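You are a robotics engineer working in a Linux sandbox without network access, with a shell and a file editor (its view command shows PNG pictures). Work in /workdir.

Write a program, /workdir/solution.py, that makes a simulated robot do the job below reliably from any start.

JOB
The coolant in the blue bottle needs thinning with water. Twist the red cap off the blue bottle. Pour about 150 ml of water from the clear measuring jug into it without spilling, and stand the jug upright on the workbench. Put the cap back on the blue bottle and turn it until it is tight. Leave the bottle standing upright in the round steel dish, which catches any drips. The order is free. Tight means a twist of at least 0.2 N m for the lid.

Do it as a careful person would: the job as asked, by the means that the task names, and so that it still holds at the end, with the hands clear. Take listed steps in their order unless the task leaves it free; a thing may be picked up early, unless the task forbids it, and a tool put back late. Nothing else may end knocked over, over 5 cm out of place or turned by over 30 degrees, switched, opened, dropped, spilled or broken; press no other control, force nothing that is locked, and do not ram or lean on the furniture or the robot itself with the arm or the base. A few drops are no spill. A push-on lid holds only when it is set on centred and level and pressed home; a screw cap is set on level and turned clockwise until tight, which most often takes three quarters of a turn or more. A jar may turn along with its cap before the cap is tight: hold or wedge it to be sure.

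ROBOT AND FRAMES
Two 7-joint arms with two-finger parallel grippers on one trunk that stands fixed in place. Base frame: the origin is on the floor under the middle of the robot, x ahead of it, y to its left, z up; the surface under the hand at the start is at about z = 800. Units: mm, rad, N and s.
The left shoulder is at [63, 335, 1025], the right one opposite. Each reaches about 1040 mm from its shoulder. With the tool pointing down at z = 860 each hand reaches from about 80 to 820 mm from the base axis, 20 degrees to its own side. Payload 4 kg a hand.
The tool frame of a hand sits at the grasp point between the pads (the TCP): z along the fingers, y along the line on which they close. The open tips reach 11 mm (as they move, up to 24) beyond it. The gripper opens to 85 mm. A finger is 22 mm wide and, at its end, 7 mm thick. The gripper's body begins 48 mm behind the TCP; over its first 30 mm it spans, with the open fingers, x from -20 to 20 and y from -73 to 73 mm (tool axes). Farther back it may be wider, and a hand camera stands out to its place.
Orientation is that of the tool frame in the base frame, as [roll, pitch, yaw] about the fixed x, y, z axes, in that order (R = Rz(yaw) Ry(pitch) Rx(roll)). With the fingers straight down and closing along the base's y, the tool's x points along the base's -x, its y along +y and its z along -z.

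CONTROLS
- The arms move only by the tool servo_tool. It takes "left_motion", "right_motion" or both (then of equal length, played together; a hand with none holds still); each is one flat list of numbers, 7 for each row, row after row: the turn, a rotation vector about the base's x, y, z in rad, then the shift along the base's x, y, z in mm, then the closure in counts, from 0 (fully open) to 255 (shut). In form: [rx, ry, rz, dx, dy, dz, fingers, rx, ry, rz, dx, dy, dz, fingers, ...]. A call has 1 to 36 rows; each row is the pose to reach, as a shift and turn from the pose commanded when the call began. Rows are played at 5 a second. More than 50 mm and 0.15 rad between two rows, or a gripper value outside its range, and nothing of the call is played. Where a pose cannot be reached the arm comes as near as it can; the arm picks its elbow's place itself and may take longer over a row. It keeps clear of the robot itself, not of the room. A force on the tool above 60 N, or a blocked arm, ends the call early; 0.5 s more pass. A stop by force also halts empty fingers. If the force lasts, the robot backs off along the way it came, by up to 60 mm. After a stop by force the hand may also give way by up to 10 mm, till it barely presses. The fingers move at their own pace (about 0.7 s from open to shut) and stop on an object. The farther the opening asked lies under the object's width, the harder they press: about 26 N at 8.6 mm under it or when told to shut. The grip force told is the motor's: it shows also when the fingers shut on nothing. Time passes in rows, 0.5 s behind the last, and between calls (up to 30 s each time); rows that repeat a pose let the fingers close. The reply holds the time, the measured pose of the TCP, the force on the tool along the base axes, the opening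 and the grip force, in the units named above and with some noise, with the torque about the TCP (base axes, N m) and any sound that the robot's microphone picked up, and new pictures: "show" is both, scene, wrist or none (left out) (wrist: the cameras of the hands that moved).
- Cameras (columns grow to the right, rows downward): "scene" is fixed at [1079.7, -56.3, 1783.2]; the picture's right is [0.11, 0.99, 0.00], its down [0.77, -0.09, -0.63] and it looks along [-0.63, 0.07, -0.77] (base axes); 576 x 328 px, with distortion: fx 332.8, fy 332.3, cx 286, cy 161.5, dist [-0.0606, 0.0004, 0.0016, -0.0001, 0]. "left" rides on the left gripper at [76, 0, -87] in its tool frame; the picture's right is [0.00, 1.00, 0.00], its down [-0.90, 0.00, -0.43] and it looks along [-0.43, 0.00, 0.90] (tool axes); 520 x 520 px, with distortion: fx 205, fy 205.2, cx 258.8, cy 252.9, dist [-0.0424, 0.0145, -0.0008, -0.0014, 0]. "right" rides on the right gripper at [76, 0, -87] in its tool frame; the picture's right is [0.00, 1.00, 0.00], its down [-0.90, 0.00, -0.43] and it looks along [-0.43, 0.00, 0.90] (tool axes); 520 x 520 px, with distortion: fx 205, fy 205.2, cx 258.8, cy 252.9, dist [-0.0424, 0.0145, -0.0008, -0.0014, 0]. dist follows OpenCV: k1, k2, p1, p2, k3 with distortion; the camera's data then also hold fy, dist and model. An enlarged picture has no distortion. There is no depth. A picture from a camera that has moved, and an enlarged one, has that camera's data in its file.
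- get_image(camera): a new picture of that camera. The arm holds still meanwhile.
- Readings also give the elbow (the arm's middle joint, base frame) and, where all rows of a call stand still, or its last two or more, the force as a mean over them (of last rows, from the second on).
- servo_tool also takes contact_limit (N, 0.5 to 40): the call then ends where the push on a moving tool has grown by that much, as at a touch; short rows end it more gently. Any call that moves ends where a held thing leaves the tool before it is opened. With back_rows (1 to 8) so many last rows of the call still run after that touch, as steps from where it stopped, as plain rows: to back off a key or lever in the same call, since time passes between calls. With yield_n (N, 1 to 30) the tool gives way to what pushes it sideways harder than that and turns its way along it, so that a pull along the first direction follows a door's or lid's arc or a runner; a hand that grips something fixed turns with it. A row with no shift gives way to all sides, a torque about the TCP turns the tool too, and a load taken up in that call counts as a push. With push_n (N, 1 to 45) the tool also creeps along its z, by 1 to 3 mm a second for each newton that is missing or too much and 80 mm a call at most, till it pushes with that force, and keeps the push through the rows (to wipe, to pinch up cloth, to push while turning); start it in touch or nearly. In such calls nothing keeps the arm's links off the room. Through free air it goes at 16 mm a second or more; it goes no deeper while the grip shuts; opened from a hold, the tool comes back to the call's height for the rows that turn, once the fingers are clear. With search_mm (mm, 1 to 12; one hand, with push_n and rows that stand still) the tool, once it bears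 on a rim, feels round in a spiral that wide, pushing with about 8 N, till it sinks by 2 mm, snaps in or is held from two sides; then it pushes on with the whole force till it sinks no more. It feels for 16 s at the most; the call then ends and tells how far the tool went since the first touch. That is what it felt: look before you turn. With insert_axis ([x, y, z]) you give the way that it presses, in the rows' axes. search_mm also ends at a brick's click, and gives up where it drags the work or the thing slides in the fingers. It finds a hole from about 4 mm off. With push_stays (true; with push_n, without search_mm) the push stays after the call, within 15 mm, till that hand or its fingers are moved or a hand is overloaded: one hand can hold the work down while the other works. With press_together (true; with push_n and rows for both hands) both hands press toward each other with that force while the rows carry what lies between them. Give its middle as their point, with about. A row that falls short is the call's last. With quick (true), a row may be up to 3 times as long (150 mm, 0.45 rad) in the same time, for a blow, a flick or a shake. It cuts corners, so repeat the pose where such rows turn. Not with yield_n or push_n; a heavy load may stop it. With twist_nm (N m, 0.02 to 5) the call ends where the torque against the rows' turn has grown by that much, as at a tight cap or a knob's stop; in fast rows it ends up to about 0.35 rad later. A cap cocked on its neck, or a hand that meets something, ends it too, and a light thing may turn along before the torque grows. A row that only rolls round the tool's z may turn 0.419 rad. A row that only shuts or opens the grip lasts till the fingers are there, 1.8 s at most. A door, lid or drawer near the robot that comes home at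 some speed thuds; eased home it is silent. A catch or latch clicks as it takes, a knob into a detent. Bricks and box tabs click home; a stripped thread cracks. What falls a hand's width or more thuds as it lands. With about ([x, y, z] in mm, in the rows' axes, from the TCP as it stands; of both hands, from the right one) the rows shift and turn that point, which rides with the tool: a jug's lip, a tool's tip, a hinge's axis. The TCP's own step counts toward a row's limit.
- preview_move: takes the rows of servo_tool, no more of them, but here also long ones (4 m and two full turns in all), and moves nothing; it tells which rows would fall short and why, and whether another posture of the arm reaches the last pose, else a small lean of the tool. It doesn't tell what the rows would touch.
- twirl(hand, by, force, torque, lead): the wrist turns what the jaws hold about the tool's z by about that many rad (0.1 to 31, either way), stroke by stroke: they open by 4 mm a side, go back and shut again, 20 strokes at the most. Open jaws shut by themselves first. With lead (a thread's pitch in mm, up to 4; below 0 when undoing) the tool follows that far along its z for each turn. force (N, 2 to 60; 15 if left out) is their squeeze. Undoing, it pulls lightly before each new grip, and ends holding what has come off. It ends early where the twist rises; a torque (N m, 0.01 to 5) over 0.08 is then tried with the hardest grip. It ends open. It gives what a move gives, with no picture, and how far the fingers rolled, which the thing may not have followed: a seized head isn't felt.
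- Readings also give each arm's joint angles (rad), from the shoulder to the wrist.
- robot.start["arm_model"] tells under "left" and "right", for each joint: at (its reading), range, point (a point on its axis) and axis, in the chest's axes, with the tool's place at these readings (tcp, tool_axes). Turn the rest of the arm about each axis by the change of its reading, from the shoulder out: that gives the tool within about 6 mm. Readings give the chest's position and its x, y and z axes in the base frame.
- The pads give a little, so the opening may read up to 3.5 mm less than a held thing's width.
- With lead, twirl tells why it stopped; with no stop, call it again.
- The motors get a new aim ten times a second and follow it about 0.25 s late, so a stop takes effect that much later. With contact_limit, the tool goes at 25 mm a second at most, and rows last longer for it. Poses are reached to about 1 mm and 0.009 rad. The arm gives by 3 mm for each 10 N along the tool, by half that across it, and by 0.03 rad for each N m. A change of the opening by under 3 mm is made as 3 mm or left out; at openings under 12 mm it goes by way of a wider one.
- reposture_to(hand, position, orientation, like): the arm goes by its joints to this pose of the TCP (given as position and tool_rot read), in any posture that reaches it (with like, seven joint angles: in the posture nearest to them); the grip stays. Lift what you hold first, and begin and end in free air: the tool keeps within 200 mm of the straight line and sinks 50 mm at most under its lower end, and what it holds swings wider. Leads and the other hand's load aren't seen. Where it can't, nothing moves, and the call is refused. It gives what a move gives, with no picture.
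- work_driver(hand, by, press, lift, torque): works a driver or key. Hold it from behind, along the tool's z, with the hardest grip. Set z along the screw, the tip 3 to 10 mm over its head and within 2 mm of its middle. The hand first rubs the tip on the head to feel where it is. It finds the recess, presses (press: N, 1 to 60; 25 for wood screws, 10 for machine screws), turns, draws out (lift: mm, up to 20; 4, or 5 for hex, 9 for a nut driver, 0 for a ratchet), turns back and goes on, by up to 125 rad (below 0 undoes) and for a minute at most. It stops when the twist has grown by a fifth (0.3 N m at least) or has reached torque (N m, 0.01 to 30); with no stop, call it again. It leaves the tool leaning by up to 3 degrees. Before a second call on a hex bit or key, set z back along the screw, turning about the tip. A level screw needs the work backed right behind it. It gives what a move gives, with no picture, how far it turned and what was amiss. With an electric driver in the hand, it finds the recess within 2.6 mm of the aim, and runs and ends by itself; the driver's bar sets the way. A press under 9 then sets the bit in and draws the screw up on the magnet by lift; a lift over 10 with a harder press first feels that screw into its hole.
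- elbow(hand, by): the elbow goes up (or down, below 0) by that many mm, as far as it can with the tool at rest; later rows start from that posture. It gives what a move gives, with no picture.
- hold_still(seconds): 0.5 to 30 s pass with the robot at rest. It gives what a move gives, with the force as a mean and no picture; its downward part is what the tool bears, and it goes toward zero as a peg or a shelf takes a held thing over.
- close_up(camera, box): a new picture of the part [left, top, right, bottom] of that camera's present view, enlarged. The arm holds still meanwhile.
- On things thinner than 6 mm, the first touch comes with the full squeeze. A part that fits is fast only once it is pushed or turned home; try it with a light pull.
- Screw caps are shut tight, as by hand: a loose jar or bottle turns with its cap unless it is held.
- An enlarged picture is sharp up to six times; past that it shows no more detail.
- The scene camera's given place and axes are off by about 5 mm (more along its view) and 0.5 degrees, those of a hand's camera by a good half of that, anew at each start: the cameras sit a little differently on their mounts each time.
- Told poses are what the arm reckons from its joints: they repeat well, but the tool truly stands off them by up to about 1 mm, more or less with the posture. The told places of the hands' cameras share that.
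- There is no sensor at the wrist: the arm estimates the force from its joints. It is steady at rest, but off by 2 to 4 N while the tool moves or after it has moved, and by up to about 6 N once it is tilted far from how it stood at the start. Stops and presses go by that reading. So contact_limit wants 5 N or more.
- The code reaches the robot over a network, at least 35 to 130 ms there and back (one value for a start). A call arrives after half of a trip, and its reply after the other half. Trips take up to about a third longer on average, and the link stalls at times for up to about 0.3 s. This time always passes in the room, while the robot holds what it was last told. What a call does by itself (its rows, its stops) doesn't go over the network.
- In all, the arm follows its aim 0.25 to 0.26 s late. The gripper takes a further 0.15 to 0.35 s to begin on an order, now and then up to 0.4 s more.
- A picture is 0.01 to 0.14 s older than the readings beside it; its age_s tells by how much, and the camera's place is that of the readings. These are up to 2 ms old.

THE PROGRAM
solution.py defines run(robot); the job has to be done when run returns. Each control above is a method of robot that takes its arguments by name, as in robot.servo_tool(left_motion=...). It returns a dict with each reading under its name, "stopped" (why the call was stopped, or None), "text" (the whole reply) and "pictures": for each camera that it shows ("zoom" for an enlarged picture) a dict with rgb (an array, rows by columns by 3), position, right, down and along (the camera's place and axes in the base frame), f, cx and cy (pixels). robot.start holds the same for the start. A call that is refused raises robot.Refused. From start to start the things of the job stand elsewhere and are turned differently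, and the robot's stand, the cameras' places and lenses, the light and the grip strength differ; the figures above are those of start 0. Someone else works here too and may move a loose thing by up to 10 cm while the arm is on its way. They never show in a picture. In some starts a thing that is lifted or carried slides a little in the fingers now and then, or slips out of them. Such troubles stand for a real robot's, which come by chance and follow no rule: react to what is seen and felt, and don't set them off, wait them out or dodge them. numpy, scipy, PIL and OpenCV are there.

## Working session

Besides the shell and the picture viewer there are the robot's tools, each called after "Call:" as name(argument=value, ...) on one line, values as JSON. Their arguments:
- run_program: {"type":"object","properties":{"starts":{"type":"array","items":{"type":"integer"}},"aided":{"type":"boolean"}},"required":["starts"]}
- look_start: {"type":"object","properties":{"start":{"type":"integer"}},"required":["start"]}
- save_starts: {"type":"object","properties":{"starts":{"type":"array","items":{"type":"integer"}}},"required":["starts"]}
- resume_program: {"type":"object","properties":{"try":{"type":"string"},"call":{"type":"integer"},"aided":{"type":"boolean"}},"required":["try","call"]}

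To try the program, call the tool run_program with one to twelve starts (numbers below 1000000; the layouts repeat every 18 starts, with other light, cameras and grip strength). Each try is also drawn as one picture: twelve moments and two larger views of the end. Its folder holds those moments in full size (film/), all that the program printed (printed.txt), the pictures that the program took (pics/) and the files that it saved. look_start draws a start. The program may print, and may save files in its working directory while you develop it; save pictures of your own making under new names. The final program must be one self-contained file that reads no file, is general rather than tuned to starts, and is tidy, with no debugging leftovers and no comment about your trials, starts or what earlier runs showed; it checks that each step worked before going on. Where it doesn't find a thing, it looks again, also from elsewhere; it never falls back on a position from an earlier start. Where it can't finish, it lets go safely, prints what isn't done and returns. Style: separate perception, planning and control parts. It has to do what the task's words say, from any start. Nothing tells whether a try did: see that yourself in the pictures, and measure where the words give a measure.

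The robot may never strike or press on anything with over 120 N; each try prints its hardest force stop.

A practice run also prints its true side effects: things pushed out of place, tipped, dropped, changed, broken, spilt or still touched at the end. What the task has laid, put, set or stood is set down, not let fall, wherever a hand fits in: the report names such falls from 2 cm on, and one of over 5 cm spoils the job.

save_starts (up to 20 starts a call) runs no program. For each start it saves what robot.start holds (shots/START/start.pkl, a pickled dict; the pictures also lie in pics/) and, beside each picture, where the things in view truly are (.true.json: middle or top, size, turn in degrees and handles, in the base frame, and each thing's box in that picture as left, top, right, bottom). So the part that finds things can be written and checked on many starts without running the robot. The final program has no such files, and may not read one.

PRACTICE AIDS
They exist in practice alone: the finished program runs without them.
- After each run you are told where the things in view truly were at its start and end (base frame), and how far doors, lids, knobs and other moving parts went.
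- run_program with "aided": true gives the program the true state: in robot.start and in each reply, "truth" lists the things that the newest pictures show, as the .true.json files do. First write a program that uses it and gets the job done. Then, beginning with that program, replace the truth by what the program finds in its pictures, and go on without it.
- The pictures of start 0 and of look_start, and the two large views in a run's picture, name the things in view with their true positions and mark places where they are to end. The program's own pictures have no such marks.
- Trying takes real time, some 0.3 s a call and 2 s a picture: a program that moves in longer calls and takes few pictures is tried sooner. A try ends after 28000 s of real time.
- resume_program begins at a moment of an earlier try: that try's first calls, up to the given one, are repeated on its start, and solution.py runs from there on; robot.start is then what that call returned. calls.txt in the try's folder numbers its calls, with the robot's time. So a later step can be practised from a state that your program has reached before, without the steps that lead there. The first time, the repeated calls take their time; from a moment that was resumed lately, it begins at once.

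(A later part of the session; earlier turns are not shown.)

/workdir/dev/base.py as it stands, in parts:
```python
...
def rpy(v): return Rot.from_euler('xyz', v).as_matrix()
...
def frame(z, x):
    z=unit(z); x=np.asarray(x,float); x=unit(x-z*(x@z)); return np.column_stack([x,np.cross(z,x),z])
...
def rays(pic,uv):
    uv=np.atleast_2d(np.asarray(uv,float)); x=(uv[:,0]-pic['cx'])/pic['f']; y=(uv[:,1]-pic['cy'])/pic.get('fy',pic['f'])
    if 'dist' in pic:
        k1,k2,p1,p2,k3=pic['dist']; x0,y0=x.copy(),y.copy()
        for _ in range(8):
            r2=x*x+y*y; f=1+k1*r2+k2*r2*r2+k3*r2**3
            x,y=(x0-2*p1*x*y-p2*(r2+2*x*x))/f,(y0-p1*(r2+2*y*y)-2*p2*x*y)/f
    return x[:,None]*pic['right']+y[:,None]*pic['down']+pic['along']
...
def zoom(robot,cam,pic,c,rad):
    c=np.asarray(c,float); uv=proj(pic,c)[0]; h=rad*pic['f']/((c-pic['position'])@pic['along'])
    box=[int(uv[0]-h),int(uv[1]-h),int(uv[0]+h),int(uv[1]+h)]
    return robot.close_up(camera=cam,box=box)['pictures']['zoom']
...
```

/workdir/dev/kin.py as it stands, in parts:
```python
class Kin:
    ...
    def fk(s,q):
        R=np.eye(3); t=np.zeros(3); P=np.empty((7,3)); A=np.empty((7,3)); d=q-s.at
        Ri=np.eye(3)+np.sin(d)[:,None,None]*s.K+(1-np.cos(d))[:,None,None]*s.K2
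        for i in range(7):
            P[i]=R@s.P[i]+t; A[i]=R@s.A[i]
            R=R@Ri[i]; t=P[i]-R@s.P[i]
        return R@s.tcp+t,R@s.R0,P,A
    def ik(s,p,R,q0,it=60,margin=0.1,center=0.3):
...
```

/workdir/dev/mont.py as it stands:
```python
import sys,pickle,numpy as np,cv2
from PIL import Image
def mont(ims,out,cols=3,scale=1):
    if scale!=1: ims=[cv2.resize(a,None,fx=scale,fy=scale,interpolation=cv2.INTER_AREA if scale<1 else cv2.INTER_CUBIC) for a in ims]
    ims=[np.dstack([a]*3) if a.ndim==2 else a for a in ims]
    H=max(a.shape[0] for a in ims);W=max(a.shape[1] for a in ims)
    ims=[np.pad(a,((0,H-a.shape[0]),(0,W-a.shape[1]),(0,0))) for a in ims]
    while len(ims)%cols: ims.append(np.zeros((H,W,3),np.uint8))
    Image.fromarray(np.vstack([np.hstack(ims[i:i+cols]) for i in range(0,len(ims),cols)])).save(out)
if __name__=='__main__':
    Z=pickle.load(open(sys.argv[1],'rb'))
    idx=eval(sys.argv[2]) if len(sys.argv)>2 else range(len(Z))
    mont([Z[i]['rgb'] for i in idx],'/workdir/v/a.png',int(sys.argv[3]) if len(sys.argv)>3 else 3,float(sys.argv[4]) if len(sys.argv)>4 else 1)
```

```bash
cd /workdir; cat > dev/t5.py <<'EOF'
exec(open('dev/base.py').read()); exec(open('dev/kin.py').read())
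s=pickle.load(open('shots/0/start.pkl','rb'))
KR=Kin(s,'right'); KL=Kin(s,'left')
np.set_printoptions(precision=2,suppress=True,linewidth=170)
def Rz(a): return Rot.from_rotvec([0,0,np.radians(a)]).as_matrix()
def Ry(a): return Rot.from_rotvec([0,np.radians(a),0]).as_matrix()
def marg(K,q): return np.min(np.minimum(q-K.rng[:,0],K.rng[:,1]-q))
for B in [(450,-60),(450,0),(450,60),(500,0),(500,60),(550,0),(550,60)]:
  for tilt in (0,15):
    line=''
    for a in [-80,-90,-100,-110]:
        z=Rz(a)@Ry(tilt)@[1,0,0]; q=KL.at.copy(); q[6]=0
        for k in np.linspace(0,1,6):
            zz=Rz(a)@Ry(90+(tilt-90)*k)@[1,0,0]; xx=Rz(a)@Ry(90+(tilt-90)*k)@[0,0,1]
            q,e=KL.ik(np.r_[B,925+200*(1-k)]-z*130,frame(zz,xx),q,it=25)
        q2,e2=q,e
        q,e=KL.ik(np.r_[B,925]-z*30,frame(z,[0,0,1]),q)
        line+=' | %d: %.2f %.2f %s'%(a,marg(KL,q2)*(e2<2),marg(KL,q)*(e<2),KL.fk(q)[2][3].round().astype(int))
    print(B,tilt,line)
print(q)
for B in [(450,-60),(450,60),(500,0),(550,60)]:
  for pd in [-180,-190,-200]:
    out=[]
    for sg in (1,-1):
        q=KR.at.copy(); q[6]=0; line=''
        for th in [20,35,50,65,80,90]:
            RJ=Rz(pd)@Ry(th); p=np.r_[B,1040]+RJ@np.array([-150,0,-23]); R=RJ@frame([0,0,-1],[0,sg,0])
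            q,e=KR.ik(p,R,q); line+=' %.2f'%marg(KR,q) if e<2 else '  -- '
        out.append(line+' elbow '+str(KR.fk(q)[2][3].round()))
    print(B,pd,out)
EOF
python3 dev/t5.py
```

```text
(450, -60) 0  | -80: 0.00 0.00 [ 390  150 1214] | -90: 0.36 0.48 [390 585 970] | -100: 0.66 0.63 [ 416  555 1032] | -110: 0.78 0.69 [ 438  513 1058]
(450, -60) 15  | -80: 0.00 0.00 [ 344  241 1323] | -90: 0.48 0.52 [ 400  556 1128] | -100: 0.75 0.71 [ 409  523 1159] | -110: 0.90 0.92 [ 425  491 1159]
(450, 0) 0  | -80: 0.00 0.35 [325 642 925] | -90: 0.40 0.54 [ 357  628 1007] | -100: 0.66 0.68 [ 386  595 1051] | -110: 0.72 0.71 [ 413  556 1065]
(450, 0) 15  | -80: 0.16 0.00 [ 355  357 1323] | -90: 0.50 0.50 [ 361  590 1162] | -100: 0.76 0.69 [ 379  561 1173] | -110: 0.79 0.90 [ 402  533 1163]
(450, 60) 0  | -80: 0.17 0.37 [281 685 974] | -90: 0.46 0.56 [ 319  662 1039] | -100: 0.70 0.71 [ 353  629 1065] | -110: 0.60 0.72 [ 386  593 1068]
(450, 60) 15  | -80: 0.25 0.15 [ 315  589 1237] | -90: 0.53 0.51 [ 322  619 1184] | -100: 0.76 0.70 [ 347  596 1180] | -110: 0.67 0.90 [ 376  572 1163]
(500, 0) 0  | -80: 0.20 0.45 [345 632 958] | -90: 0.58 0.62 [ 375  609 1027] | -100: 0.79 0.70 [ 403  572 1059] | -110: 0.62 0.70 [ 428  531 1062]
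(500, 0) 15  | -80: 0.36 0.22 [ 364  570 1190] | -90: 0.70 0.67 [ 374  574 1162] | -100: 0.90 0.87 [ 394  544 1165] | -110: 0.70 0.92 [ 418  514 1149]
(500, 60) 0  | -80: 0.32 0.53 [ 309  669 1004] | -90: 0.61 0.68 [ 343  641 1052] | -100: 0.74 0.72 [ 375  606 1067] | -110: 0.51 0.70 [ 405  568 1061]
(500, 60) 15  | -80: 0.44 0.49 [ 321  626 1171] | -90: 0.71 0.68 [ 341  603 1178] | -100: 0.80 0.88 [ 367  579 1168] | -110: 0.59 0.89 [ 396  553 1147]
(550, 0) 0  | -80: 0.46 0.51 [365 617 983] | -90: 0.72 0.66 [ 394  586 1042] | -100: 0.76 0.70 [ 420  545 1061] | -110: 0.50 0.68 [ 444  501 1052]
(550, 0) 15  | -80: 0.61 0.65 [ 374  587 1135] | -90: 0.86 0.85 [ 389  555 1160] | -100: 0.86 0.93 [ 411  524 1154] | -110: 0.58 0.86 [ 435  489 1132]
(550, 60) 0  | -80: 0.50 0.61 [ 334  649 1021] | -90: 0.74 0.70 [ 366  617 1059] | -100: 0.66 0.71 [ 397  580 1064] | -110: 0.38 0.67 [ 425  538 1049]
(550, 60) 15  | -80: 0.63 0.66 [ 340  612 1163] | -90: 0.86 0.86 [ 362  585 1169] | -100: 0.73 0.93 [ 388  559 1154] | -110: 0.47 0.77 [ 417  528 1128]
[-0.49  1.34 -1.03  1.21 -0.27  1.27  1.91]
(450, -60) -180 [' 0.89 0.91 0.80 0.58 0.37 0.26 elbow [-140.  -53. 1271.]', ' 0.87 1.08 0.83 0.61 0.40 0.29 elbow [  93. -244. 1435.]']
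(450, -60) -190 [' 0.87 0.79 0.83 0.66 0.49 0.40 elbow [-139.   25. 1133.]', ' 0.84 1.04 0.88 0.69 0.52 0.42 elbow [  74. -198. 1424.]']
(450, -60) -200 [' 0.74 0.71 0.84 0.76 0.62 0.55 elbow [-103.   57. 1057.]', ' 0.81 0.95 0.94 0.78 0.64 0.56 elbow [  45. -148. 1404.]']
(450, 60) -180 [' 0.70 0.85 0.86 0.88 0.70 0.60 elbow [-140.   29. 1115.]', ' 0.68 0.94 1.11 0.91 0.72 0.62 elbow [  51. -143. 1402.]']
(450, 60) -190 [' 0.68 0.75 0.81 0.91 0.85 0.70 elbow [-108.   55. 1049.]', ' 0.65 0.85 0.97 0.97 0.86 0.78 elbow [  24.  -99. 1375.]']
(450, 60) -200 [' 0.62 0.67 0.75 0.80 0.77 0.65 elbow [ -73.   69. 1027.]', ' 0.62 0.76 0.83 0.84 0.81 0.81 elbow [  -1.  -53. 1336.]']
(500, 0) -180 [' 0.72 0.97 0.94 0.80 0.59 0.48 elbow [ -98.    1. 1231.]', ' 0.71 1.02 1.08 0.82 0.61 0.49 elbow [  80. -174. 1415.]']
(500, 0) -190 [' 0.70 0.85 0.88 0.90 0.72 0.63 elbow [ -83.   59. 1098.]', ' 0.68 0.94 1.10 0.92 0.74 0.64 elbow [  59. -129. 1394.]']
(500, 0) -200 [' 0.68 0.75 0.82 0.90 0.87 0.69 elbow [ -47.   77. 1045.]', ' 0.66 0.85 0.96 0.97 0.88 0.80 elbow [  39.  -81. 1364.]']
(550, 60) -180 ['  --  0.76 1.01 1.06 0.84 0.72 elbow [ -50.   51. 1167.]', '  --  0.74 1.12 1.08 0.84 0.72 elbow [ -21.  -19. 1297.]']
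(550, 60) -190 ['  --  0.72 0.84 0.90 0.94 0.76 elbow [ -22.   80. 1072.]', '  --  0.70 1.04 1.20 1.00 0.89 elbow [  33.  -44. 1332.]']
(550, 60) -200 [' 0.19 0.68 0.71 0.76 0.75 0.68 elbow [  13.   88. 1041.]', ' 0.17 0.66 0.89 1.00 1.03 1.02 elbow [  47.  -17. 1306.]']
```

```bash
cd /workdir; cat > dev/base2.py <<'EOF'
import warnings; warnings.filterwarnings('ignore')
def Rz(a): return Rot.from_rotvec([0,0,np.radians(a)]).as_matrix()
def Ry(a): return Rot.from_rotvec([0,np.radians(a),0]).as_matrix()
def wrap(a): return (a+180)%360-180
def down(a): return frame([0,0,-1],Rz(a)@[1,0,0])
def level(a): return frame(Rz(a)@[1,0,0],[0,0,1])
class H2:
    def __init__(s,robot,name,W):
        s.r=robot; s.n=name; s.W=W; s.g=0 if robot.start[name+'_opening']>80 else 255; s.K=Kin(robot.start,name) if 'arm_model' in robot.start else None
    @property
    def p(s): return np.array(s.W['o'][s.n+'_position'])
    @property
    def R(s): return rpy(s.W['o'][s.n+'_tool_rot'])
    @property
    def q(s): return np.array(s.W['o'][s.n+'_joint angles'])
    def rd(s,k): return s.W['o'].get(s.n+'_'+k)
    def note(s,o,tag=''):
        s.W['o']=o
        for t in o.get('truth') or []: s.W[t['name']]=t
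        if o['stopped']: print('   STOP',s.n,tag,o['stopped'])
        ex=[l for l in o['text'].split('\n') if not l.startswith(('left_','right_','chest','time','truth')) and 'joints allow' not in l]
        if ex: print('   TEXT',[e[:260] for e in ex])
        return o
    def path(s,poses,step=40,rstep=0.13,**kw):
        P=[(s.p,s.R)]
        for p,R in poses:
            p0,R0=P[-1]; d=np.asarray(p,float)-p0; w=Rot.from_matrix(R@R0.T).as_rotvec()
            n=max(1,int(math.ceil(max(np.linalg.norm(d)/step,np.linalg.norm(w)/rstep))))
            P+=[(p0+d*i/n,Rot.from_rotvec(w*i/n).as_matrix()@R0) for i in range(1,n+1)]
        P=P[1:]
        while P:
            p0,R0=s.p,s.R; m=0; rows=[]
            for p,R in P[:36]:
                w=Rot.from_matrix(R@R0.T).as_rotvec()
                if np.linalg.norm(w)>2.9: break
                rows+=list(w)+list(p-p0)+[s.g]; m+=1
            last=P[m-1]; P=P[m:]
            o=s.note(s.r.servo_tool(**{s.n+'_motion':[float(x) for x in rows]},**kw))
            if o['stopped']: return o
            if np.linalg.norm(s.p-last[0])>10: raise RuntimeError(f'short {s.n} {s.p} {last[0]} {s.q}')
        return o
    def go(s,p=None,R=None,**kw): return s.path([(s.p if p is None else p,s.R if R is None else R)],**kw)
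    def grip(s,g,**kw):
        s.g=g; return s.note(s.r.servo_tool(**{s.n+'_motion':[0,0,0,0,0,0,g]*2},**kw))
    def radial(s,p):
        d=np.asarray(p)[:2]-[63,335 if s.n=='left' else -335]; return np.degrees(np.arctan2(d[1],d[0]))
    def heading(s):
        x=s.R[:,0]; return np.degrees(np.arctan2(x[1],x[0]))
    def over(s,p,a,**kw):
        a0=s.radial(s.p)+wrap(s.heading()-s.radial(s.p)); a1=s.radial(p)+wrap(a-s.radial(p)); n=int(abs(a1-a0)/7)+1; p0=s.p
        return s.path([(p0+(np.asarray(p)-p0)*k/n,down(a0+(a1-a0)*k/n)) for k in range(1,n+1)],**kw)
    def rep(s,p,R,like):
        q,e=s.K.ik(np.asarray(p,float),R,like); print('rep',q.round(2),e)
        return s.note(s.r.reposture_to(hand=s.n,position=[float(x) for x in p],orientation=[float(x) for x in Rot.from_matrix(R).as_euler('xyz')],like=[float(x) for x in q]))
EOF
cat > dev/exp1.py <<'EOF'
def run(robot):
    s=robot.start; W={'o':s}
    for t in s['truth']: W[t['name']]=t
    R=H2(robot,'right',W); L=H2(robot,'left',W)
    pics=[]
    def show(tag,names=('coolant bottle','lid')):
        o=R.note(robot.get_image(camera='scene')) if False else R.note(robot.servo_tool(right_motion=[0,0,0,0,0,0,R.g],show='both'))
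        print(tag,'t',o['time'],'L',L.p,L.rd('opening'),L.rd('contact_force'),'R',R.p,R.rd('opening'),R.rd('contact_force'),R.rd('torque'))
        for n in names: print('     ',n,{k:v for k,v in W[n].items() if k in('centre','yaw','tilt','foot_top_z')})
    def lz(c,rad):
        pic=robot.get_image(camera='left')['pictures']['left']; pics.append(pic); pics.append(zoom(robot,'left',pic,c,rad))
        pickle.dump(pics,open('zooms.pkl','wb'))
    edge=W['workbench']['top'][0]-407.5
    B=np.array([max(edge+130,490),10.]); A=-95
    L.over([420,330,1200],L.radial([420,330]))
    b=np.array(W['coolant bottle']['centre'][:2]); d=wrap(2*(A-W['coolant bottle']['yaw']))/2
    a=R.radial(b)-d/2
    R.over([*b,1150],a); R.go([*b,1028]); R.grip(255); show('cap gripped')
    R.go([*b,1036],step=4); show('lifted')
    R.over([*B,1036],a+d,step=15); show('moved')
    R.go([*B,1026],step=3,contact_limit=6); show('down')
    R.grip(60); R.go([*B,1100])
    z=Rz(A)@[1,0,0]; g=np.r_[B,922]-z*32
    L.rep(g-z*100+[0,0,150],level(A),[-0.6,1.3,-1.0,1.6,-0.3,1.3,1.9]); L.go(g-z*100); print(L.q,L.rd('elbow'))
    lz(np.r_[B,960],100)
    L.go(g,step=15,contact_limit=8); L.grip(255); show('bottle held'); print(L.q,L.rd('elbow'))
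    lz(np.r_[B,1020],30)
    R.over([*B,1100],R.radial(B)); R.go([*B,1028],step=15)
    o=R.note(robot.twirl(hand='right',by=-12,force=26,lead=-3)); R.g=255; show('twirled'); print(o['text'][-700:])
    R.go(R.p+[0,0,25],step=5); show('cap up'); lz(np.r_[B,1025],30)
    pickle.dump({k:v for k,v in W.items() if k!='o'},open('W.pkl','wb'))
    pic=robot.get_image(camera='right')['pictures']['right']; pics.append(pic); pics.append(zoom(robot,'right',pic,np.r_[B,1030],40))
    pickle.dump(pics,open('zooms.pkl','wb'))
EOF
cat dev/base.py dev/kin.py dev/base2.py dev/exp1.py > solution.py
```

```text
(no output)
```

Call:
run_program(starts=[24], aided=true)

```text
start 24: the program ran to its end; ended at 86 s after 34 calls; force stops 0; side effects: motor oil is still touched; motor oil/cap is still touched; picture: runs/008_start24/film.png
truly, at the start (base frame, mm): coolant bottle middle [494.0, -90.0, 911.0], turned 3.0 degrees; measuring jug middle [482.0, -302.0, 872.0], turned 60.0 degrees; workbench top [833.0, 326.0, 800.0], turned -90.0 degrees; steel parts dish middle [775.0, -120.0, 821.0], turned -90.0 degrees; lid middle [494.0, -90.0, 1015.0], turned 3.0 degrees
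truly, at the end (base frame, mm): coolant bottle middle [556.0, 9.0, 912.0], turned 85.0 degrees; measuring jug middle [482.0, -302.0, 872.0], turned 60.0 degrees; workbench top [833.0, 326.0, 800.0], turned -90.0 degrees; steel parts dish middle [775.0, -120.0, 821.0], turned -90.0 degrees; lid middle [556.0, 8.0, 1049.0], turned 56.0 degrees; extension bar middle [702.0, 100.0, 807.0], turned 2.0 degrees; new pump inlet nut middle [811.0, 93.0, 937.0], turned to -0.0 degrees (shut 0.0, open 360.0); socket middle [819.0, 222.0, 813.0], turned -55.0 degrees; new pump middle [900.0, 100.0, 876.0], turned 110.0 degrees; spanner middle [725.0, 330.0, 804.0], turned -86.0 degrees; socket middle [815.0, 258.0, 813.0], turned -75.0 degrees; socket middle [819.0, 294.0, 813.0], turned -95.0 degrees; pliers middle [723.0, -312.0, 808.0], turned -82.0 degrees; socket middle [815.0, 330.0, 813.0], turned -115.0 degrees
truly, parts that move: new pump inlet nut turns from 0 (shut) to 360 (open) degrees: -0 at the start, -0 to -0 on the way, -0 at the end
 1024.0], 'yaw': 85.0, 'tilt': 1, 'foot_top_z': [1013.0, 1035.0]}
down t 25.0 L [ 419.8  329.4 1200. ] 85.2 [-0.2, 1.8, -1.9] R [ 555.8   10.5 1028. ] 39.6 [-0.5, 0.7, 0.3] [-0.35, -0.05, 0.09]
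      coolant bottle {'centre': [557.0, 10.0, 912.0], 'yaw': 85.0, 'tilt': 1, 'foot_top_z': [800.0, 1024.0]}
      lid {'centre': [556.0, 11.0, 1016.0], 'yaw': 85.0, 'tilt': 1, 'foot_top_z': [1005.0, 1027.0]}
rep [-0.77  1.28 -1.24  1.45 -0.49  1.1   1.88] 3.9654530164134896e-13
[-0.747  1.532 -1.124  1.421 -0.374  1.075  2.07 ] [362.0, 622.1, 1045.9]
bottle held t 44.1 L [558.4  42.5 921.9] 56.8 [2.6, 0.9, -3.3] R [ 554.9   10.3 1100.4] 65.6 [2.2, -1.2, 0.6] [0.13, 0.53, -0.04]
      coolant bottle {'centre': [556.0, 9.0, 912.0], 'yaw': 85.0, 'tilt': 1, 'foot_top_z': [800.0, 1024.0]}
      lid {'centre': [554.0, 9.0, 1016.0], 'yaw': 85.0, 'tilt': 1, 'foot_top_z': [1004.0, 1027.0]}
[-0.609  1.559 -1.176  1.506 -0.417  0.843  2.105] [399.9, 578.0, 1036.0]
   STOP right  it has come off its thread and is still held
   TEXT ['fingers rolled: -5.777', 'strokes: 4', 'stopped: it has come off its thread and is still held']
twirled t 83.0 L [558.7  42.2 921.7] 56.8 [0.7, -1.0, -2.7] R [ 555.8    8.3 1036.4] 39.2 [-1.7, -0.1, -2.4] [-0.07, -0.17, -0.02]
      coolant bottle {'centre': [556.0, 9.0, 912.0], 'yaw': 85.0, 'tilt': 0, 'foot_top_z': [800.0, 1023.0]}
      lid {'centre': [556.0, 8.0, 1023.0], 'yaw': 56.0, 'tilt': 0, 'foot_top_z': [1012.0, 1034.0]}
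orce: [0.5, -0.9, -2.7]
left_torque: [-0.49, -0.13, 0.09]
left_opening: 56.8
left_gripper_force: 24.2
left_joint angles: [-0.609, 1.559, -1.176, 1.508, -0.419, 0.843, 2.101]
left_elbow: [399.9, 578.0, 1036.0]
right_position: [555.8, 8.3, 1036.3]
right_tool_rot: [3.141, 0.007, -3.051]
right_contact_force: [-1.8, -0.1, -2.4]
right_torque: [-0.06, -0.19, -0.02]
right_opening: 39.2
right_gripper_force: 24.6
right_joint angles: [0.632, 0.74, 0.091, 0.798, -0.059, 1.599, 2.665]
right_elbow: [292.0, -166.9, 1335.1]
chest position: [0.1, 0.1, 1024.8]
chest axes: [[1.0, 0.0, 0.0], [0.0, 1.0, 0.0], [0.0, 0.0, 1.0]]
fingers rolled: -5.777
strokes: 4
stopped: it has come off its thread and is still held
cap up t 85.4 L [558.7  42.2 921.7] 56.8 [0.7, -0.8, -2.7] R [ 555.5    8.1 1061.9] 39.2 [-2.1, 0.7, -1.4] [-0.28, -0.25, -0.03]
      coolant bottle {'centre': [556.0, 9.0, 912.0], 'yaw': 85.0, 'tilt': 0, 'foot_top_z': [800.0, 1023.0]}
      lid {'centre': [556.0, 8.0, 1049.0], 'yaw': 56.0, 'tilt': 0, 'foot_top_z': [1038.0, 1060.0]}
```

```bash
cd /workdir; head -c 4500 runs/008_start24/printed.txt; python3 dev/mont.py runs/008_start24/zooms.pkl "range(len(Z))" 4 0.75
```

```text
cap gripped t 17.0 L [ 419.9  329.4 1200. ] 85.2 [-0.8, 1.3, -3.0] R [ 493.2  -89.7 1027.6] 39.6 [1.3, -0.5, 0.5] [-0.18, 0.3, 0.04]
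      coolant bottle {'centre': [494.0, -90.0, 912.0], 'yaw': 3.0, 'tilt': 0, 'foot_top_z': [800.0, 1023.0]}
      lid {'centre': [494.0, -90.0, 1016.0], 'yaw': 3.0, 'tilt': 0, 'foot_top_z': [1004.0, 1027.0]}
lifted t 19.0 L [ 419.9  329.4 1199.9] 85.2 [-0.8, 1.1, -2.9] R [ 494.2  -90.2 1035.9] 39.6 [1.8, -0.4, -4.7] [0.03, 0.37, -0.05]
      coolant bottle {'centre': [495.0, -90.0, 920.0], 'yaw': 3.0, 'tilt': 0, 'foot_top_z': [808.0, 1031.0]}
      lid {'centre': [495.0, -90.0, 1024.0], 'yaw': 3.0, 'tilt': 0, 'foot_top_z': [1013.0, 1035.0]}
moved t 22.8 L [ 420.   329.3 1199.9] 85.2 [-0.3, 1.7, -1.9] R [ 555.7    9.9 1035.9] 39.6 [-0.4, 0.9, -6.0] [-0.3, 0.0, -0.03]
      coolant bottle {'centre': [557.0, 10.0, 920.0], 'yaw': 85.0, 'tilt': 1, 'foot_top_z': [808.0, 1032.0]}
      lid {'centre': [556.0, 10.0, 1024.0], 'yaw': 85.0, 'tilt': 1, 'foot_top_z': [1013.0, 1035.0]}
down t 25.0 L [ 419.8  329.4 1200. ] 85.2 [-0.2, 1.8, -1.9] R [ 555.8   10.5 1028. ] 39.6 [-0.5, 0.7, 0.3] [-0.35, -0.05, 0.09]
      coolant bottle {'centre': [557.0, 10.0, 912.0], 'yaw': 85.0, 'tilt': 1, 'foot_top_z': [800.0, 1024.0]}
      lid {'centre': [556.0, 11.0, 1016.0], 'yaw': 85.0, 'tilt': 1, 'foot_top_z': [1005.0, 1027.0]}
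rep [-0.77  1.28 -1.24  1.45 -0.49  1.1   1.88] 3.9654530164134896e-13
[-0.747  1.532 -1.124  1.421 -0.374  1.075  2.07 ] [362.0, 622.1, 1045.9]
bottle held t 44.1 L [558.4  42.5 921.9] 56.8 [2.6, 0.9, -3.3] R [ 554.9   10.3 1100.4] 65.6 [2.2, -1.2, 0.6] [0.13, 0.53, -0.04]
      coolant bottle {'centre': [556.0, 9.0, 912.0], 'yaw': 85.0, 'tilt': 1, 'foot_top_z': [800.0, 1024.0]}
      lid {'centre': [554.0, 9.0, 1016.0], 'yaw': 85.0, 'tilt': 1, 'foot_top_z': [1004.0, 1027.0]}
[-0.609  1.559 -1.176  1.506 -0.417  0.843  2.105] [399.9, 578.0, 1036.0]
   STOP right  it has come off its thread and is still held
   TEXT ['fingers rolled: -5.777', 'strokes: 4', 'stopped: it has come off its thread and is still held']
twirled t 83.0 L [558.7  42.2 921.7] 56.8 [0.7, -1.0, -2.7] R [ 555.8    8.3 1036.4] 39.2 [-1.7, -0.1, -2.4] [-0.07, -0.17, -0.02]
      coolant bottle {'centre': [556.0, 9.0, 912.0], 'yaw': 85.0, 'tilt': 0, 'foot_top_z': [800.0, 1023.0]}
      lid {'centre': [556.0, 8.0, 1023.0], 'yaw': 56.0, 'tilt': 0, 'foot_top_z': [1012.0, 1034.0]}
orce: [0.5, -0.9, -2.7]
left_torque: [-0.49, -0.13, 0.09]
left_opening: 56.8
left_gripper_force: 24.2
left_joint angles: [-0.609, 1.559, -1.176, 1.508, -0.419, 0.843, 2.101]
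left_elbow: [399.9, 578.0, 1036.0]
right_position: [555.8, 8.3, 1036.3]
right_tool_rot: [3.141, 0.007, -3.051]
right_contact_force: [-1.8, -0.1, -2.4]
right_torque: [-0.06, -0.19, -0.02]
right_opening: 39.2
right_gripper_force: 24.6
right_joint angles: [0.632, 0.74, 0.091, 0.798, -0.059, 1.599, 2.665]
right_elbow: [292.0, -166.9, 1335.1]
chest position: [0.1, 0.1, 1024.8]
chest axes: [[1.0, 0.0, 0.0], [0.0, 1.0, 0.0], [0.0, 0.0, 1.0]]
fingers rolled: -5.777
strokes: 4
stopped: it has come off its thread and is still held
cap up t 85.4 L [558.7  42.2 921.7] 56.8 [0.7, -0.8, -2.7] R [ 555.5    8.1 1061.9] 39.2 [-2.1, 0.7, -1.4] [-0.28, -0.25, -0.03]
      coolant bottle {'centre': [556.0, 9.0, 912.0], 'yaw': 85.0, 'tilt': 0, 'foot_top_z': [800.0, 1023.0]}
      lid {'centre': [556.0, 8.0, 1049.0], 'yaw': 56.0, 'tilt': 0, 'foot_top_z': [1038.0, 1060.0]}
```

View /workdir/v/a.png

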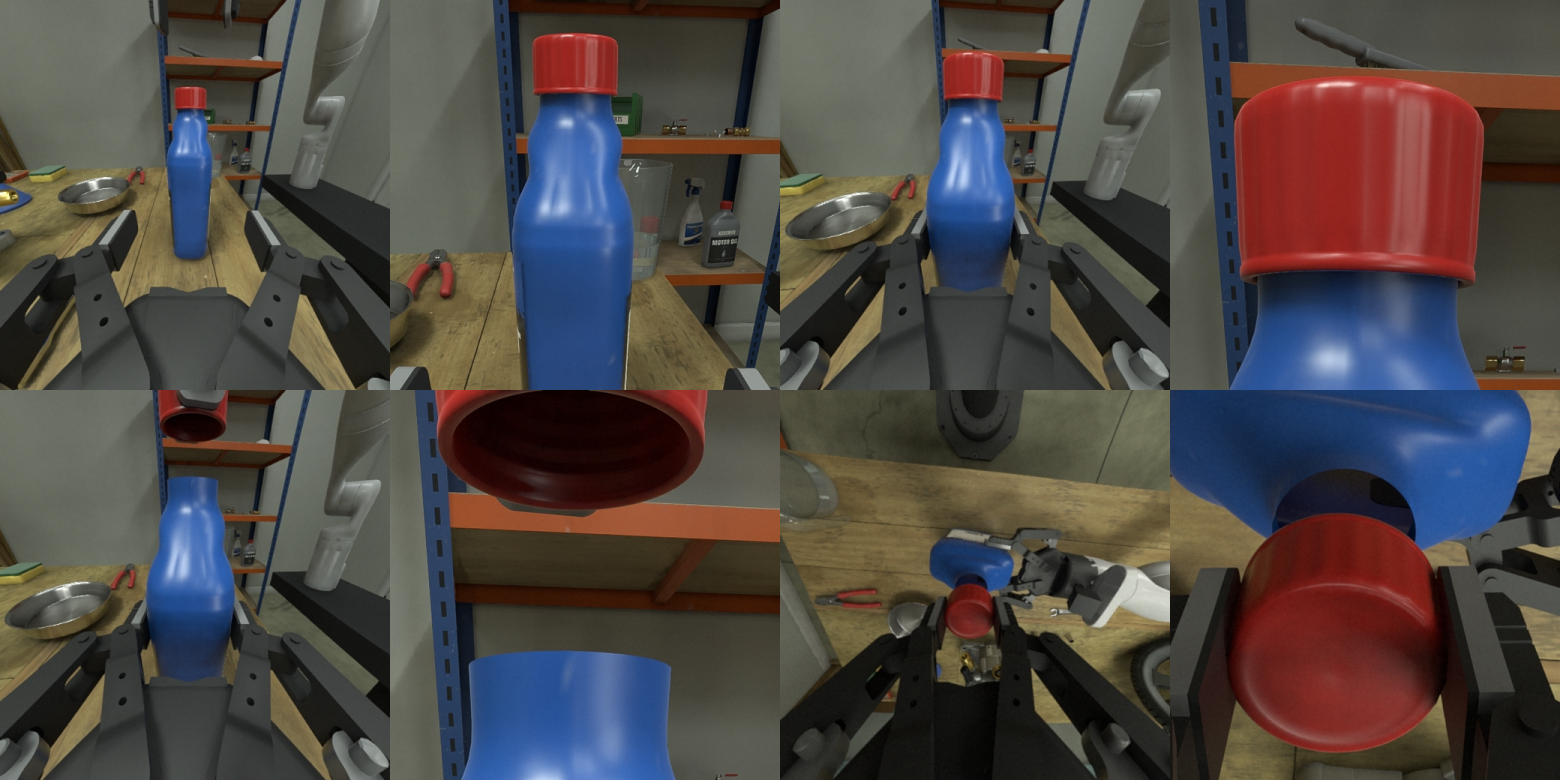

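```bash
cd /workdir; tail -5 runs/008_start24/calls.txt
```

```text
30 85.4 s servo_tool
31 85.5 s get_image
32 85.6 s close_up
33 85.8 s get_image
34 85.8 s close_up
```

```bash
cd /workdir; cat > dev/t6.py <<'EOF'
exec(open('dev/base.py').read())
Z=pickle.load(open('runs/008_start24/zooms.pkl','rb'))
def onv(pic,uv,c):
    d=rays(pic,uv); n=np.r_[(np.array(c)-pic['position'])[:2],0]; return pic['position']+d*(((np.array(c)-pic['position'])@n)/(d@n))[:,None]
print(onv(Z[5],np.array([[468-390,660-390],[671-390,666-390]])/0.75,[556,9,1000]).round(1))
print(onv(Z[3],np.array([[1240-1170,277],[1475-1170,280],[1235-1170,115],[1483-1170,120]])/0.75,[555,9,1000]).round(1))
EOF
python3 dev/t6.py
cat > dev/exp2.py <<'EOF'
def run(robot):
    s=robot.start; W={'o':s}
    print(list(s.keys()))
    for t in s['truth']: W[t['name']]=t
    R=H2(robot,'right',W); L=H2(robot,'left',W)
    pics=[]
    def show(tag,names=('coolant bottle','lid')):
        o=R.note(robot.servo_tool(right_motion=[0,0,0,0,0,0,R.g],show='both'))
        print(tag,'t',o['time'],'L',L.p,L.rd('opening'),L.rd('contact_force'),'R',R.p,R.rd('opening'),R.rd('contact_force'))
        for n in names: print('     ',n,[v for k,v in W[n].items() if k in('centre','yaw','tilt','foot_top_z')])
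    B=np.array([556,9.]); C=np.array([640,-130.])
    R.over([*C,1062],R.radial(C)+90); R.go([*C,845]); R.go([*C,815],step=3,contact_limit=6); show('cap down',['lid'])
    R.grip(60); R.go([*C,1100]); show('cap left',['lid','measuring jug'])
    J=W['measuring jug']; RJ=Rz(J['yaw']+180); o=np.r_[J['centre'][:2],800]+RJ@[14,0,0]
    G=np.array([-77,0,122.]); RG=frame([0,0,-1],[0,-1,0])
    p=o+RJ@G; a=J['yaw']+180-90
    print('q7 ~',wrap(a-R.radial(p)))
    R.over(p+[0,0,150],a); R.grip(50); R.go(p,step=15,contact_limit=8); R.grip(255); show('jug gripped',['measuring jug'])
    L.go(L.p+[0,0,8],step=4)
    R.go(p+[0,0,30],step=6); show('jug lifted',['measuring jug','coolant bottle'])
    for cam in ['right']:
        pics.append(robot.get_image(camera=cam)['pictures'][cam])
    LIP=np.array([72.5,0,144.5])
    def pose(lip,yaw,th):
        RJ=Rz(yaw)@Ry(th); return np.asarray(lip)+RJ@(G-LIP),RJ@RG
    lip0=o+RJ@LIP+[0,0,110]; y0=J['yaw']+180
    R.go(*pose(lip0,y0,0))
    lip1=np.array([B[0]+10,B[1]-200,1075]); y1=y0+wrap(180-y0)
    R.path([pose(lip0+(lip1-lip0)*k,y0+(y1-y0)*k,35*k) for k in np.linspace(0.1,1,10)],step=20)
    R.go(*pose([B[0]+10,B[1],1060],y1,45),step=20); show('staged',['measuring jug','coolant bottle']); print(R.q,R.rd('elbow'))
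    def lz(c,rad):
        pic=robot.get_image(camera='left')['pictures']['left']; pics.append(pic); pics.append(zoom(robot,'left',pic,c,rad))
    lz(np.r_[B,1035],35)
    R.go(*pose([B[0]+5,B[1],1035],y1,50),step=5); show('at mouth',['measuring jug'])
    lz(np.r_[B,1030],35)
    pics.append(robot.get_image(camera='right')['pictures']['right'])
    pic=robot.get_image(camera='scene')['pictures']['scene']; pics.append(pic); pics.append(zoom(robot,'scene',pic,np.r_[B,1030],120))
    pickle.dump(pics,open('zooms.pkl','wb'))
EOF
cat dev/base.py dev/kin.py dev/base2.py dev/exp2.py > solution.py
```

```text
[[ 574.9    7.3 1015.3]
 [ 540.8   10.4 1014.7]]
[[ 576.6    7.  1009.1]
 [ 536.7   10.7 1008.7]
 [ 575.6    7.1 1030.9]
 [ 537.2   10.7 1030.3]]
```

Call:
resume_program(try="runs/008_start24", call=30, aided=true)

```text
start 24: the program ran to its end; ended at 126 s after 29 calls; force stops 0; side effects: water jug tipped; water jug is still touched; motor oil is still touched; picture: runs/009_start24/film.png
truly, at the start (base frame, mm): coolant bottle middle [494.0, -90.0, 911.0], turned 3.0 degrees; measuring jug middle [482.0, -302.0, 872.0], turned 60.0 degrees; workbench top [833.0, 326.0, 800.0], turned -90.0 degrees; steel parts dish middle [775.0, -120.0, 821.0], turned -90.0 degrees; lid middle [494.0, -90.0, 1015.0], turned 3.0 degrees
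truly, at the end (base frame, mm): coolant bottle middle [555.0, 9.0, 918.0], turned 84.0 degrees; measuring jug middle [674.0, 8.0, 1055.0], turned 0.0 degrees; workbench top [833.0, 326.0, 800.0], turned -90.0 degrees; steel parts dish middle [775.0, -120.0, 821.0], turned -90.0 degrees; extension bar middle [702.0, 100.0, 807.0], turned 2.0 degrees; lid middle [640.0, -130.0, 811.0], turned -19.0 degrees; new pump inlet nut middle [811.0, 93.0, 937.0], turned to -0.0 degrees (shut 0.0, open 360.0); socket middle [819.0, 222.0, 813.0], turned -55.0 degrees; new pump middle [900.0, 100.0, 876.0], turned 110.0 degrees; spanner middle [725.0, 330.0, 804.0], turned -86.0 degrees; socket middle [815.0, 258.0, 813.0], turned -75.0 degrees; socket middle [819.0, 294.0, 813.0], turned -95.0 degrees; pliers middle [723.0, -312.0, 808.0], turned -82.0 degrees; socket middle [815.0, 330.0, 813.0], turned -115.0 degrees
truly, parts that move: new pump inlet nut turns from 0 (shut) to 360 (open) degrees: -0 at the start, -0 to -0 on the way, -0 at the end; new pump soap barb slides from 0 (shut) to 0 (open) mm: 0 at the start, 0 to 0 on the way, 0 at the end
['stopped', 'text', 'time', 'left_position', 'left_tool_rot', 'left_contact_force', 'left_mean force', 'left_torque', 'left_opening', 'left_gripper_force', 'left_joint angles', 'left_elbow', 'right_position', 'right_tool_rot', 'right_contact_force', 'right_mean force', 'right_torque', 'right_opening', 'right_gripper_force', 'right_joint angles', 'right_elbow', "right joints allow a turn about the tool's z of", 'chest position', 'chest axes', 'truth', 'pictures', 'arm_model']
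   STOP right  stopped in row 11 (right hand): the force on the tool changed by as much as was asked; the commanded pose now lies on the row's line, as far along as the tool got
   TEXT ["stopped in row 11 (right hand): the force on the tool changed by as much as was asked; the commanded pose now lies on the row's line, as far along as the tool got"]
cap down t 93.6 L [558.9  42.1 922.2] 56.8 [0.8, 0.8, -2.2] R [ 640.  -129.9  823.7] 39.2 [4.4, -0.6, 2.3]
      lid [[640.0, -130.0, 811.0], -19.0, 0, [800.0, 822.0]]
cap left t 98.1 L [558.9  42.1 922.2] 56.8 [0.6, 0.7, -1.8] R [ 639.7 -130.5 1100.1] 65.2 [1.7, -1.5, -0.3]
      lid [[640.0, -130.0, 811.0], -19.0, 0, [800.0, 822.0]]
      measuring jug [[482.0, -302.0, 872.0], 60.0, 0, [800.0, 945.0]]
q7 ~ 139.00106974067177
jug gripped t 110.9 L [558.9  42.2 922.1] 56.8 [0.5, 0.5, -1.8] R [ 513.9 -247.7  922.8] 49.2 [-2.6, 1.3, 3.1]
      measuring jug [[483.0, -302.0, 873.0], 60.0, 0, [800.0, 946.0]]
jug lifted t 114.3 L [559.1  42.1 930. ] 56.8 [0.9, 0.4, -5.8] R [ 513.3 -247.2  950.9] 48.8 [-0.4, 1.5, -5.8]
      measuring jug [[482.0, -301.0, 900.0], 60.0, 0, [828.0, 973.0]]
      coolant bottle [[556.0, 9.0, 919.0], 85.0, 0, [807.0, 1031.0]]
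staged t 123.3 L [559.1  42.1 930. ] 56.8 [0.4, 1.6, -6.0] R [ 687.8    9.5 1150.1] 48.8 [0.5, -0.6, -4.7]
      measuring jug [[681.0, 10.0, 1070.0], -1.0, 46, [957.0, 1183.0]]
      coolant bottle [[556.0, 9.0, 919.0], 85.0, 0, [807.0, 1031.0]]
[1.    0.572 0.607 1.105 0.108 0.864 0.942] [190.0, -139.0, 1377.1]
at mouth t 125.9 L [558.6  42.  929.4] 56.8 [-1.2, 2.0, -9.6] R [ 674.7    8.7 1135.5] 48.8 [3.6, 0.3, -1.0]
      measuring jug [[675.0, 8.0, 1055.0], 0.0, 50, [942.0, 1169.0]]
```

```bash
cd /workdir; python3 dev/mont.py runs/009_start24/zooms.pkl "range(len(Z))" 4 0.75; tail -12 runs/009_start24/calls.txt | tr '\n' ';'
```

```text
48 119.7 s servo_tool;49 122.5 s servo_tool;50 123.3 s servo_tool;51 123.4 s get_image;52 123.5 s close_up;53 125.1 s servo_tool;54 125.9 s servo_tool;55 126.0 s get_image;56 126.0 s close_up;57 126.2 s get_image;58 126.2 s get_image;59 126.3 s close_up;
```

View /workdir/v/a.png

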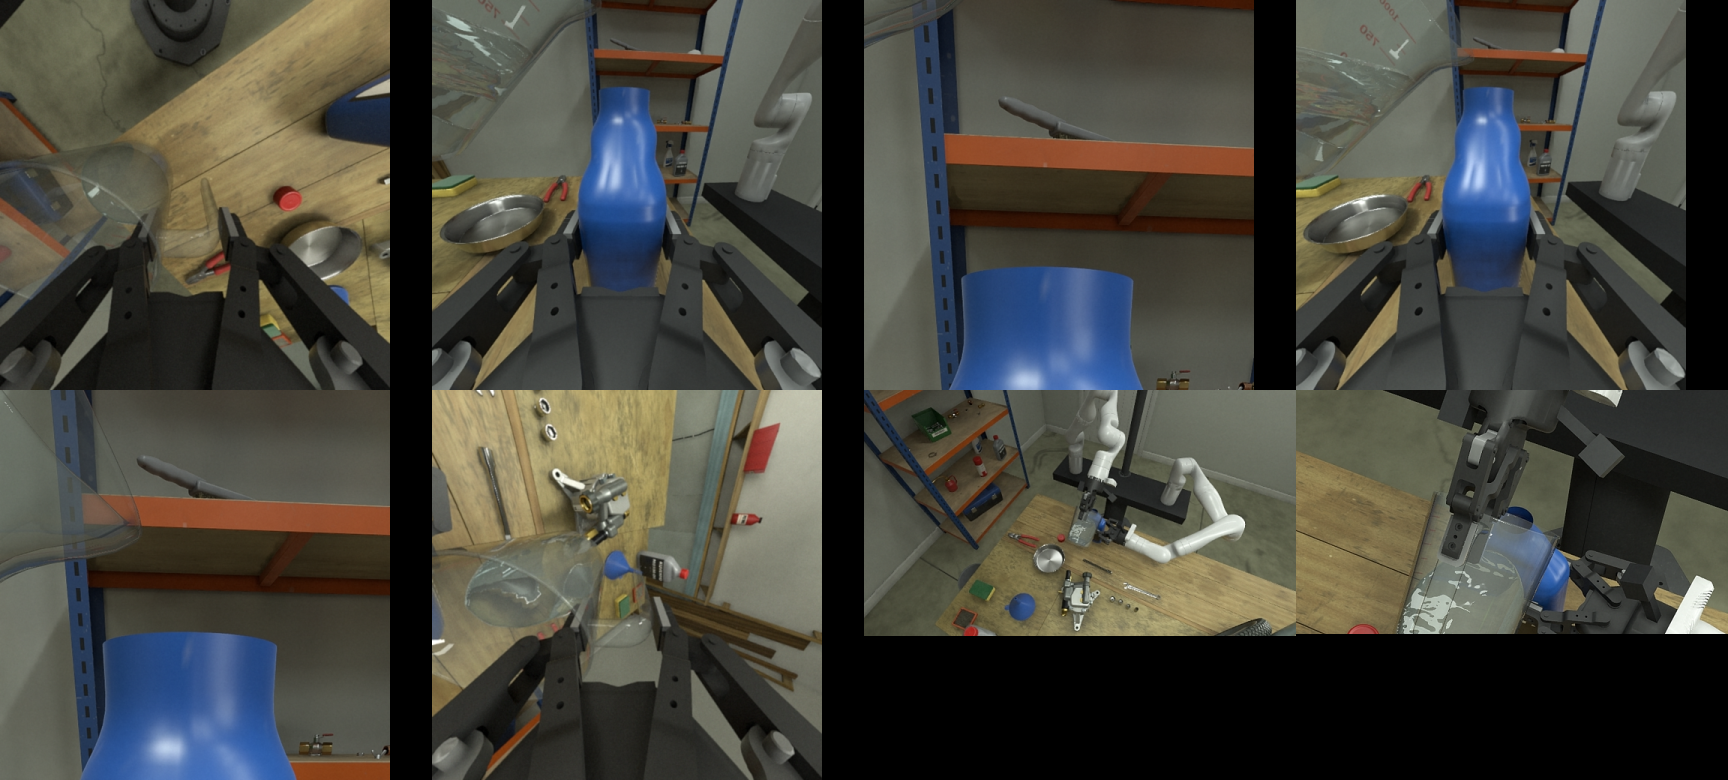

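```bash
cd /workdir; cat > dev/t7.py <<'EOF'
import numpy as np
g=np.mgrid[-75:75:1.,-60:60:1.,3:145:1.].reshape(3,-1).T+0.5
r=np.hypot(g[:,0],g[:,1]); ins=r<49+0.06*g[:,2]; P=g[ins]
for xl in (58,71):
  print(xl,[ (th,int((((P[:,2]-145)*np.cos(np.radians(th))-(P[:,0]-xl)*np.sin(np.radians(th)))<0).sum()/1000)) for th in range(45,91,3)])
print([(z,int((P[:,2]<z).sum()/1000)) for z in (25,35,45,55,65,121)])
EOF
python3 dev/t7.py
cat > dev/exp3.py <<'EOF'
def run(robot):
    s=robot.start; W={'o':s}
    for t in s['truth']: W[t['name']]=t
    R=H2(robot,'right',W); L=H2(robot,'left',W)
    pics=[]
    B=np.array([556,9.]); G=np.array([-77,0,122.]); RG=frame([0,0,-1],[0,-1,0]); LIP=np.array([72.5,0,144.5])
    def pose(lip,yaw,th):
        RJ=Rz(yaw)@Ry(th); return np.asarray(lip)+RJ@(G-LIP),RJ@RG
    lip=[B[0]+3,B[1],1041]
    R.go(*pose(lip,180,50),step=5)
    pic=robot.get_image(camera='left')['pictures']['left']
    def weigh(t=2):
        o=R.note(robot.hold_still(seconds=t)); return o['left_mean force'],o['right_mean force'],o['time']
    w0=weigh(3)[0][2]
    for th in np.arange(52,80,1.0):
        o=R.go(*pose(lip,180,th))
        a=weigh(1); b=weigh(2)
        print(th,o['left_contact_force'][2],a[0][2],b,round((w0-b[0][2])/9.81*1000))
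        if w0-b[0][2]>0.1 or th%5==0: pics.append(zoom(robot,'left',pic,np.r_[B,1030],35))
        if w0-b[0][2]>1.4: break
    R.path([pose(lip,180,t) for t in np.arange(th-3,45,-3)]); print(weigh(3))
    pickle.dump(pics,open('zooms.pkl','wb'))
EOF
cat dev/base.py dev/kin.py dev/base2.py dev/exp3.py > solution.py
```

```text
58 [(45, 725), (48, 665), (51, 604), (54, 536), (57, 465), (60, 396), (63, 330), (66, 268), (69, 211), (72, 159), (75, 112), (78, 71), (81, 36), (84, 10), (87, 0), (90, 0)]
71 [(45, 605), (48, 534), (51, 462), (54, 387), (57, 317), (60, 251), (63, 192), (66, 139), (69, 94), (72, 56), (75, 26), (78, 6), (81, 0), (84, 0), (87, 0), (90, 0)]
[(25, 171), (35, 252), (45, 335), (55, 420), (65, 507), (121, 1031)]
```

Call:
resume_program(try="runs/009_start24", call=50, aided=true)

```text
start 24: the program ran to its end; ended at 184 s after 42 calls; force stops 0; side effects: water jug tipped; spilled 7 ml or g; water jug is still touched; motor oil is still touched; something was spilt; picture: runs/010_start24/film.png
truly, at the start (base frame, mm): coolant bottle middle [494.0, -90.0, 911.0], turned 3.0 degrees; measuring jug middle [482.0, -302.0, 872.0], turned 60.0 degrees; workbench top [833.0, 326.0, 800.0], turned -90.0 degrees; steel parts dish middle [775.0, -120.0, 821.0], turned -90.0 degrees; lid middle [494.0, -90.0, 1015.0], turned 3.0 degrees
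truly, at the end (base frame, mm): coolant bottle middle [556.0, 9.0, 919.0], turned 85.0 degrees; measuring jug middle [673.0, 9.0, 1053.0], turned 0.0 degrees; workbench top [833.0, 326.0, 800.0], turned -90.0 degrees; steel parts dish middle [775.0, -120.0, 821.0], turned -90.0 degrees; extension bar middle [702.0, 100.0, 807.0], turned 2.0 degrees; lid middle [640.0, -130.0, 811.0], turned -19.0 degrees; new pump inlet nut middle [811.0, 93.0, 937.0], turned to -0.0 degrees (shut 0.0, open 360.0); socket middle [819.0, 222.0, 813.0], turned -55.0 degrees; new pump middle [900.0, 100.0, 876.0], turned 110.0 degrees; spanner middle [725.0, 330.0, 804.0], turned -86.0 degrees; socket middle [815.0, 258.0, 813.0], turned -75.0 degrees; socket middle [819.0, 294.0, 813.0], turned -95.0 degrees; pliers middle [723.0, -312.0, 808.0], turned -82.0 degrees; socket middle [815.0, 330.0, 813.0], turned -115.0 degrees
truly, parts that move: new pump inlet nut turns from 0 (shut) to 360 (open) degrees: -0 at the start, -0 to -0 on the way, -0 at the end
52.0 -5.8 -6.03 ([0.46, 2.33, -6.02], [1.77, -0.97, -6.5], 133.3) 67
53.0 -5.7 -5.66 ([0.76, 1.7, -5.68], [2.22, -0.95, -4.93], 138.3) 33
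54.0 -5.3 -5.32 ([0.24, 1.87, -5.32], [2.01, -1.3, -4.36], 143.5) -4
55.0 -5.1 -5.09 ([0.39, 1.94, -5.07], [1.03, -1.47, -4.65], 148.5) -30
56.0 -5.1 -5.02 ([0.48, 1.93, -5.04], [0.39, -0.26, -5.38], 153.5) -33
57.0 -5.4 -5.42 ([1.06, 2.47, -5.42], [1.23, -1.25, -3.76], 158.5) 6
58.0 -5.3 -5.43 ([1.32, 2.15, -5.49], [0.4, -1.34, -3.52], 163.4) 13
59.0 -5.9 -5.95 ([1.26, 2.15, -6.01], [1.11, -0.93, -3.85], 168.5) 66
60.0 -6.1 -6.11 ([0.94, 1.47, -6.27], [1.3, -1.68, -3.78], 173.6) 93
61.0 -6.9 -7.11 ([1.18, 1.25, -7.2], [1.01, -1.79, -4.01], 178.6) 188
([1.27, 0.81, -7.02], [1.79, -1.57, -4.3], 184.0)
```

```bash
cd /workdir; python3 dev/mont.py runs/010_start24/zooms.pkl "range(len(Z))" 4 0.75
```

```text
(no output)
```

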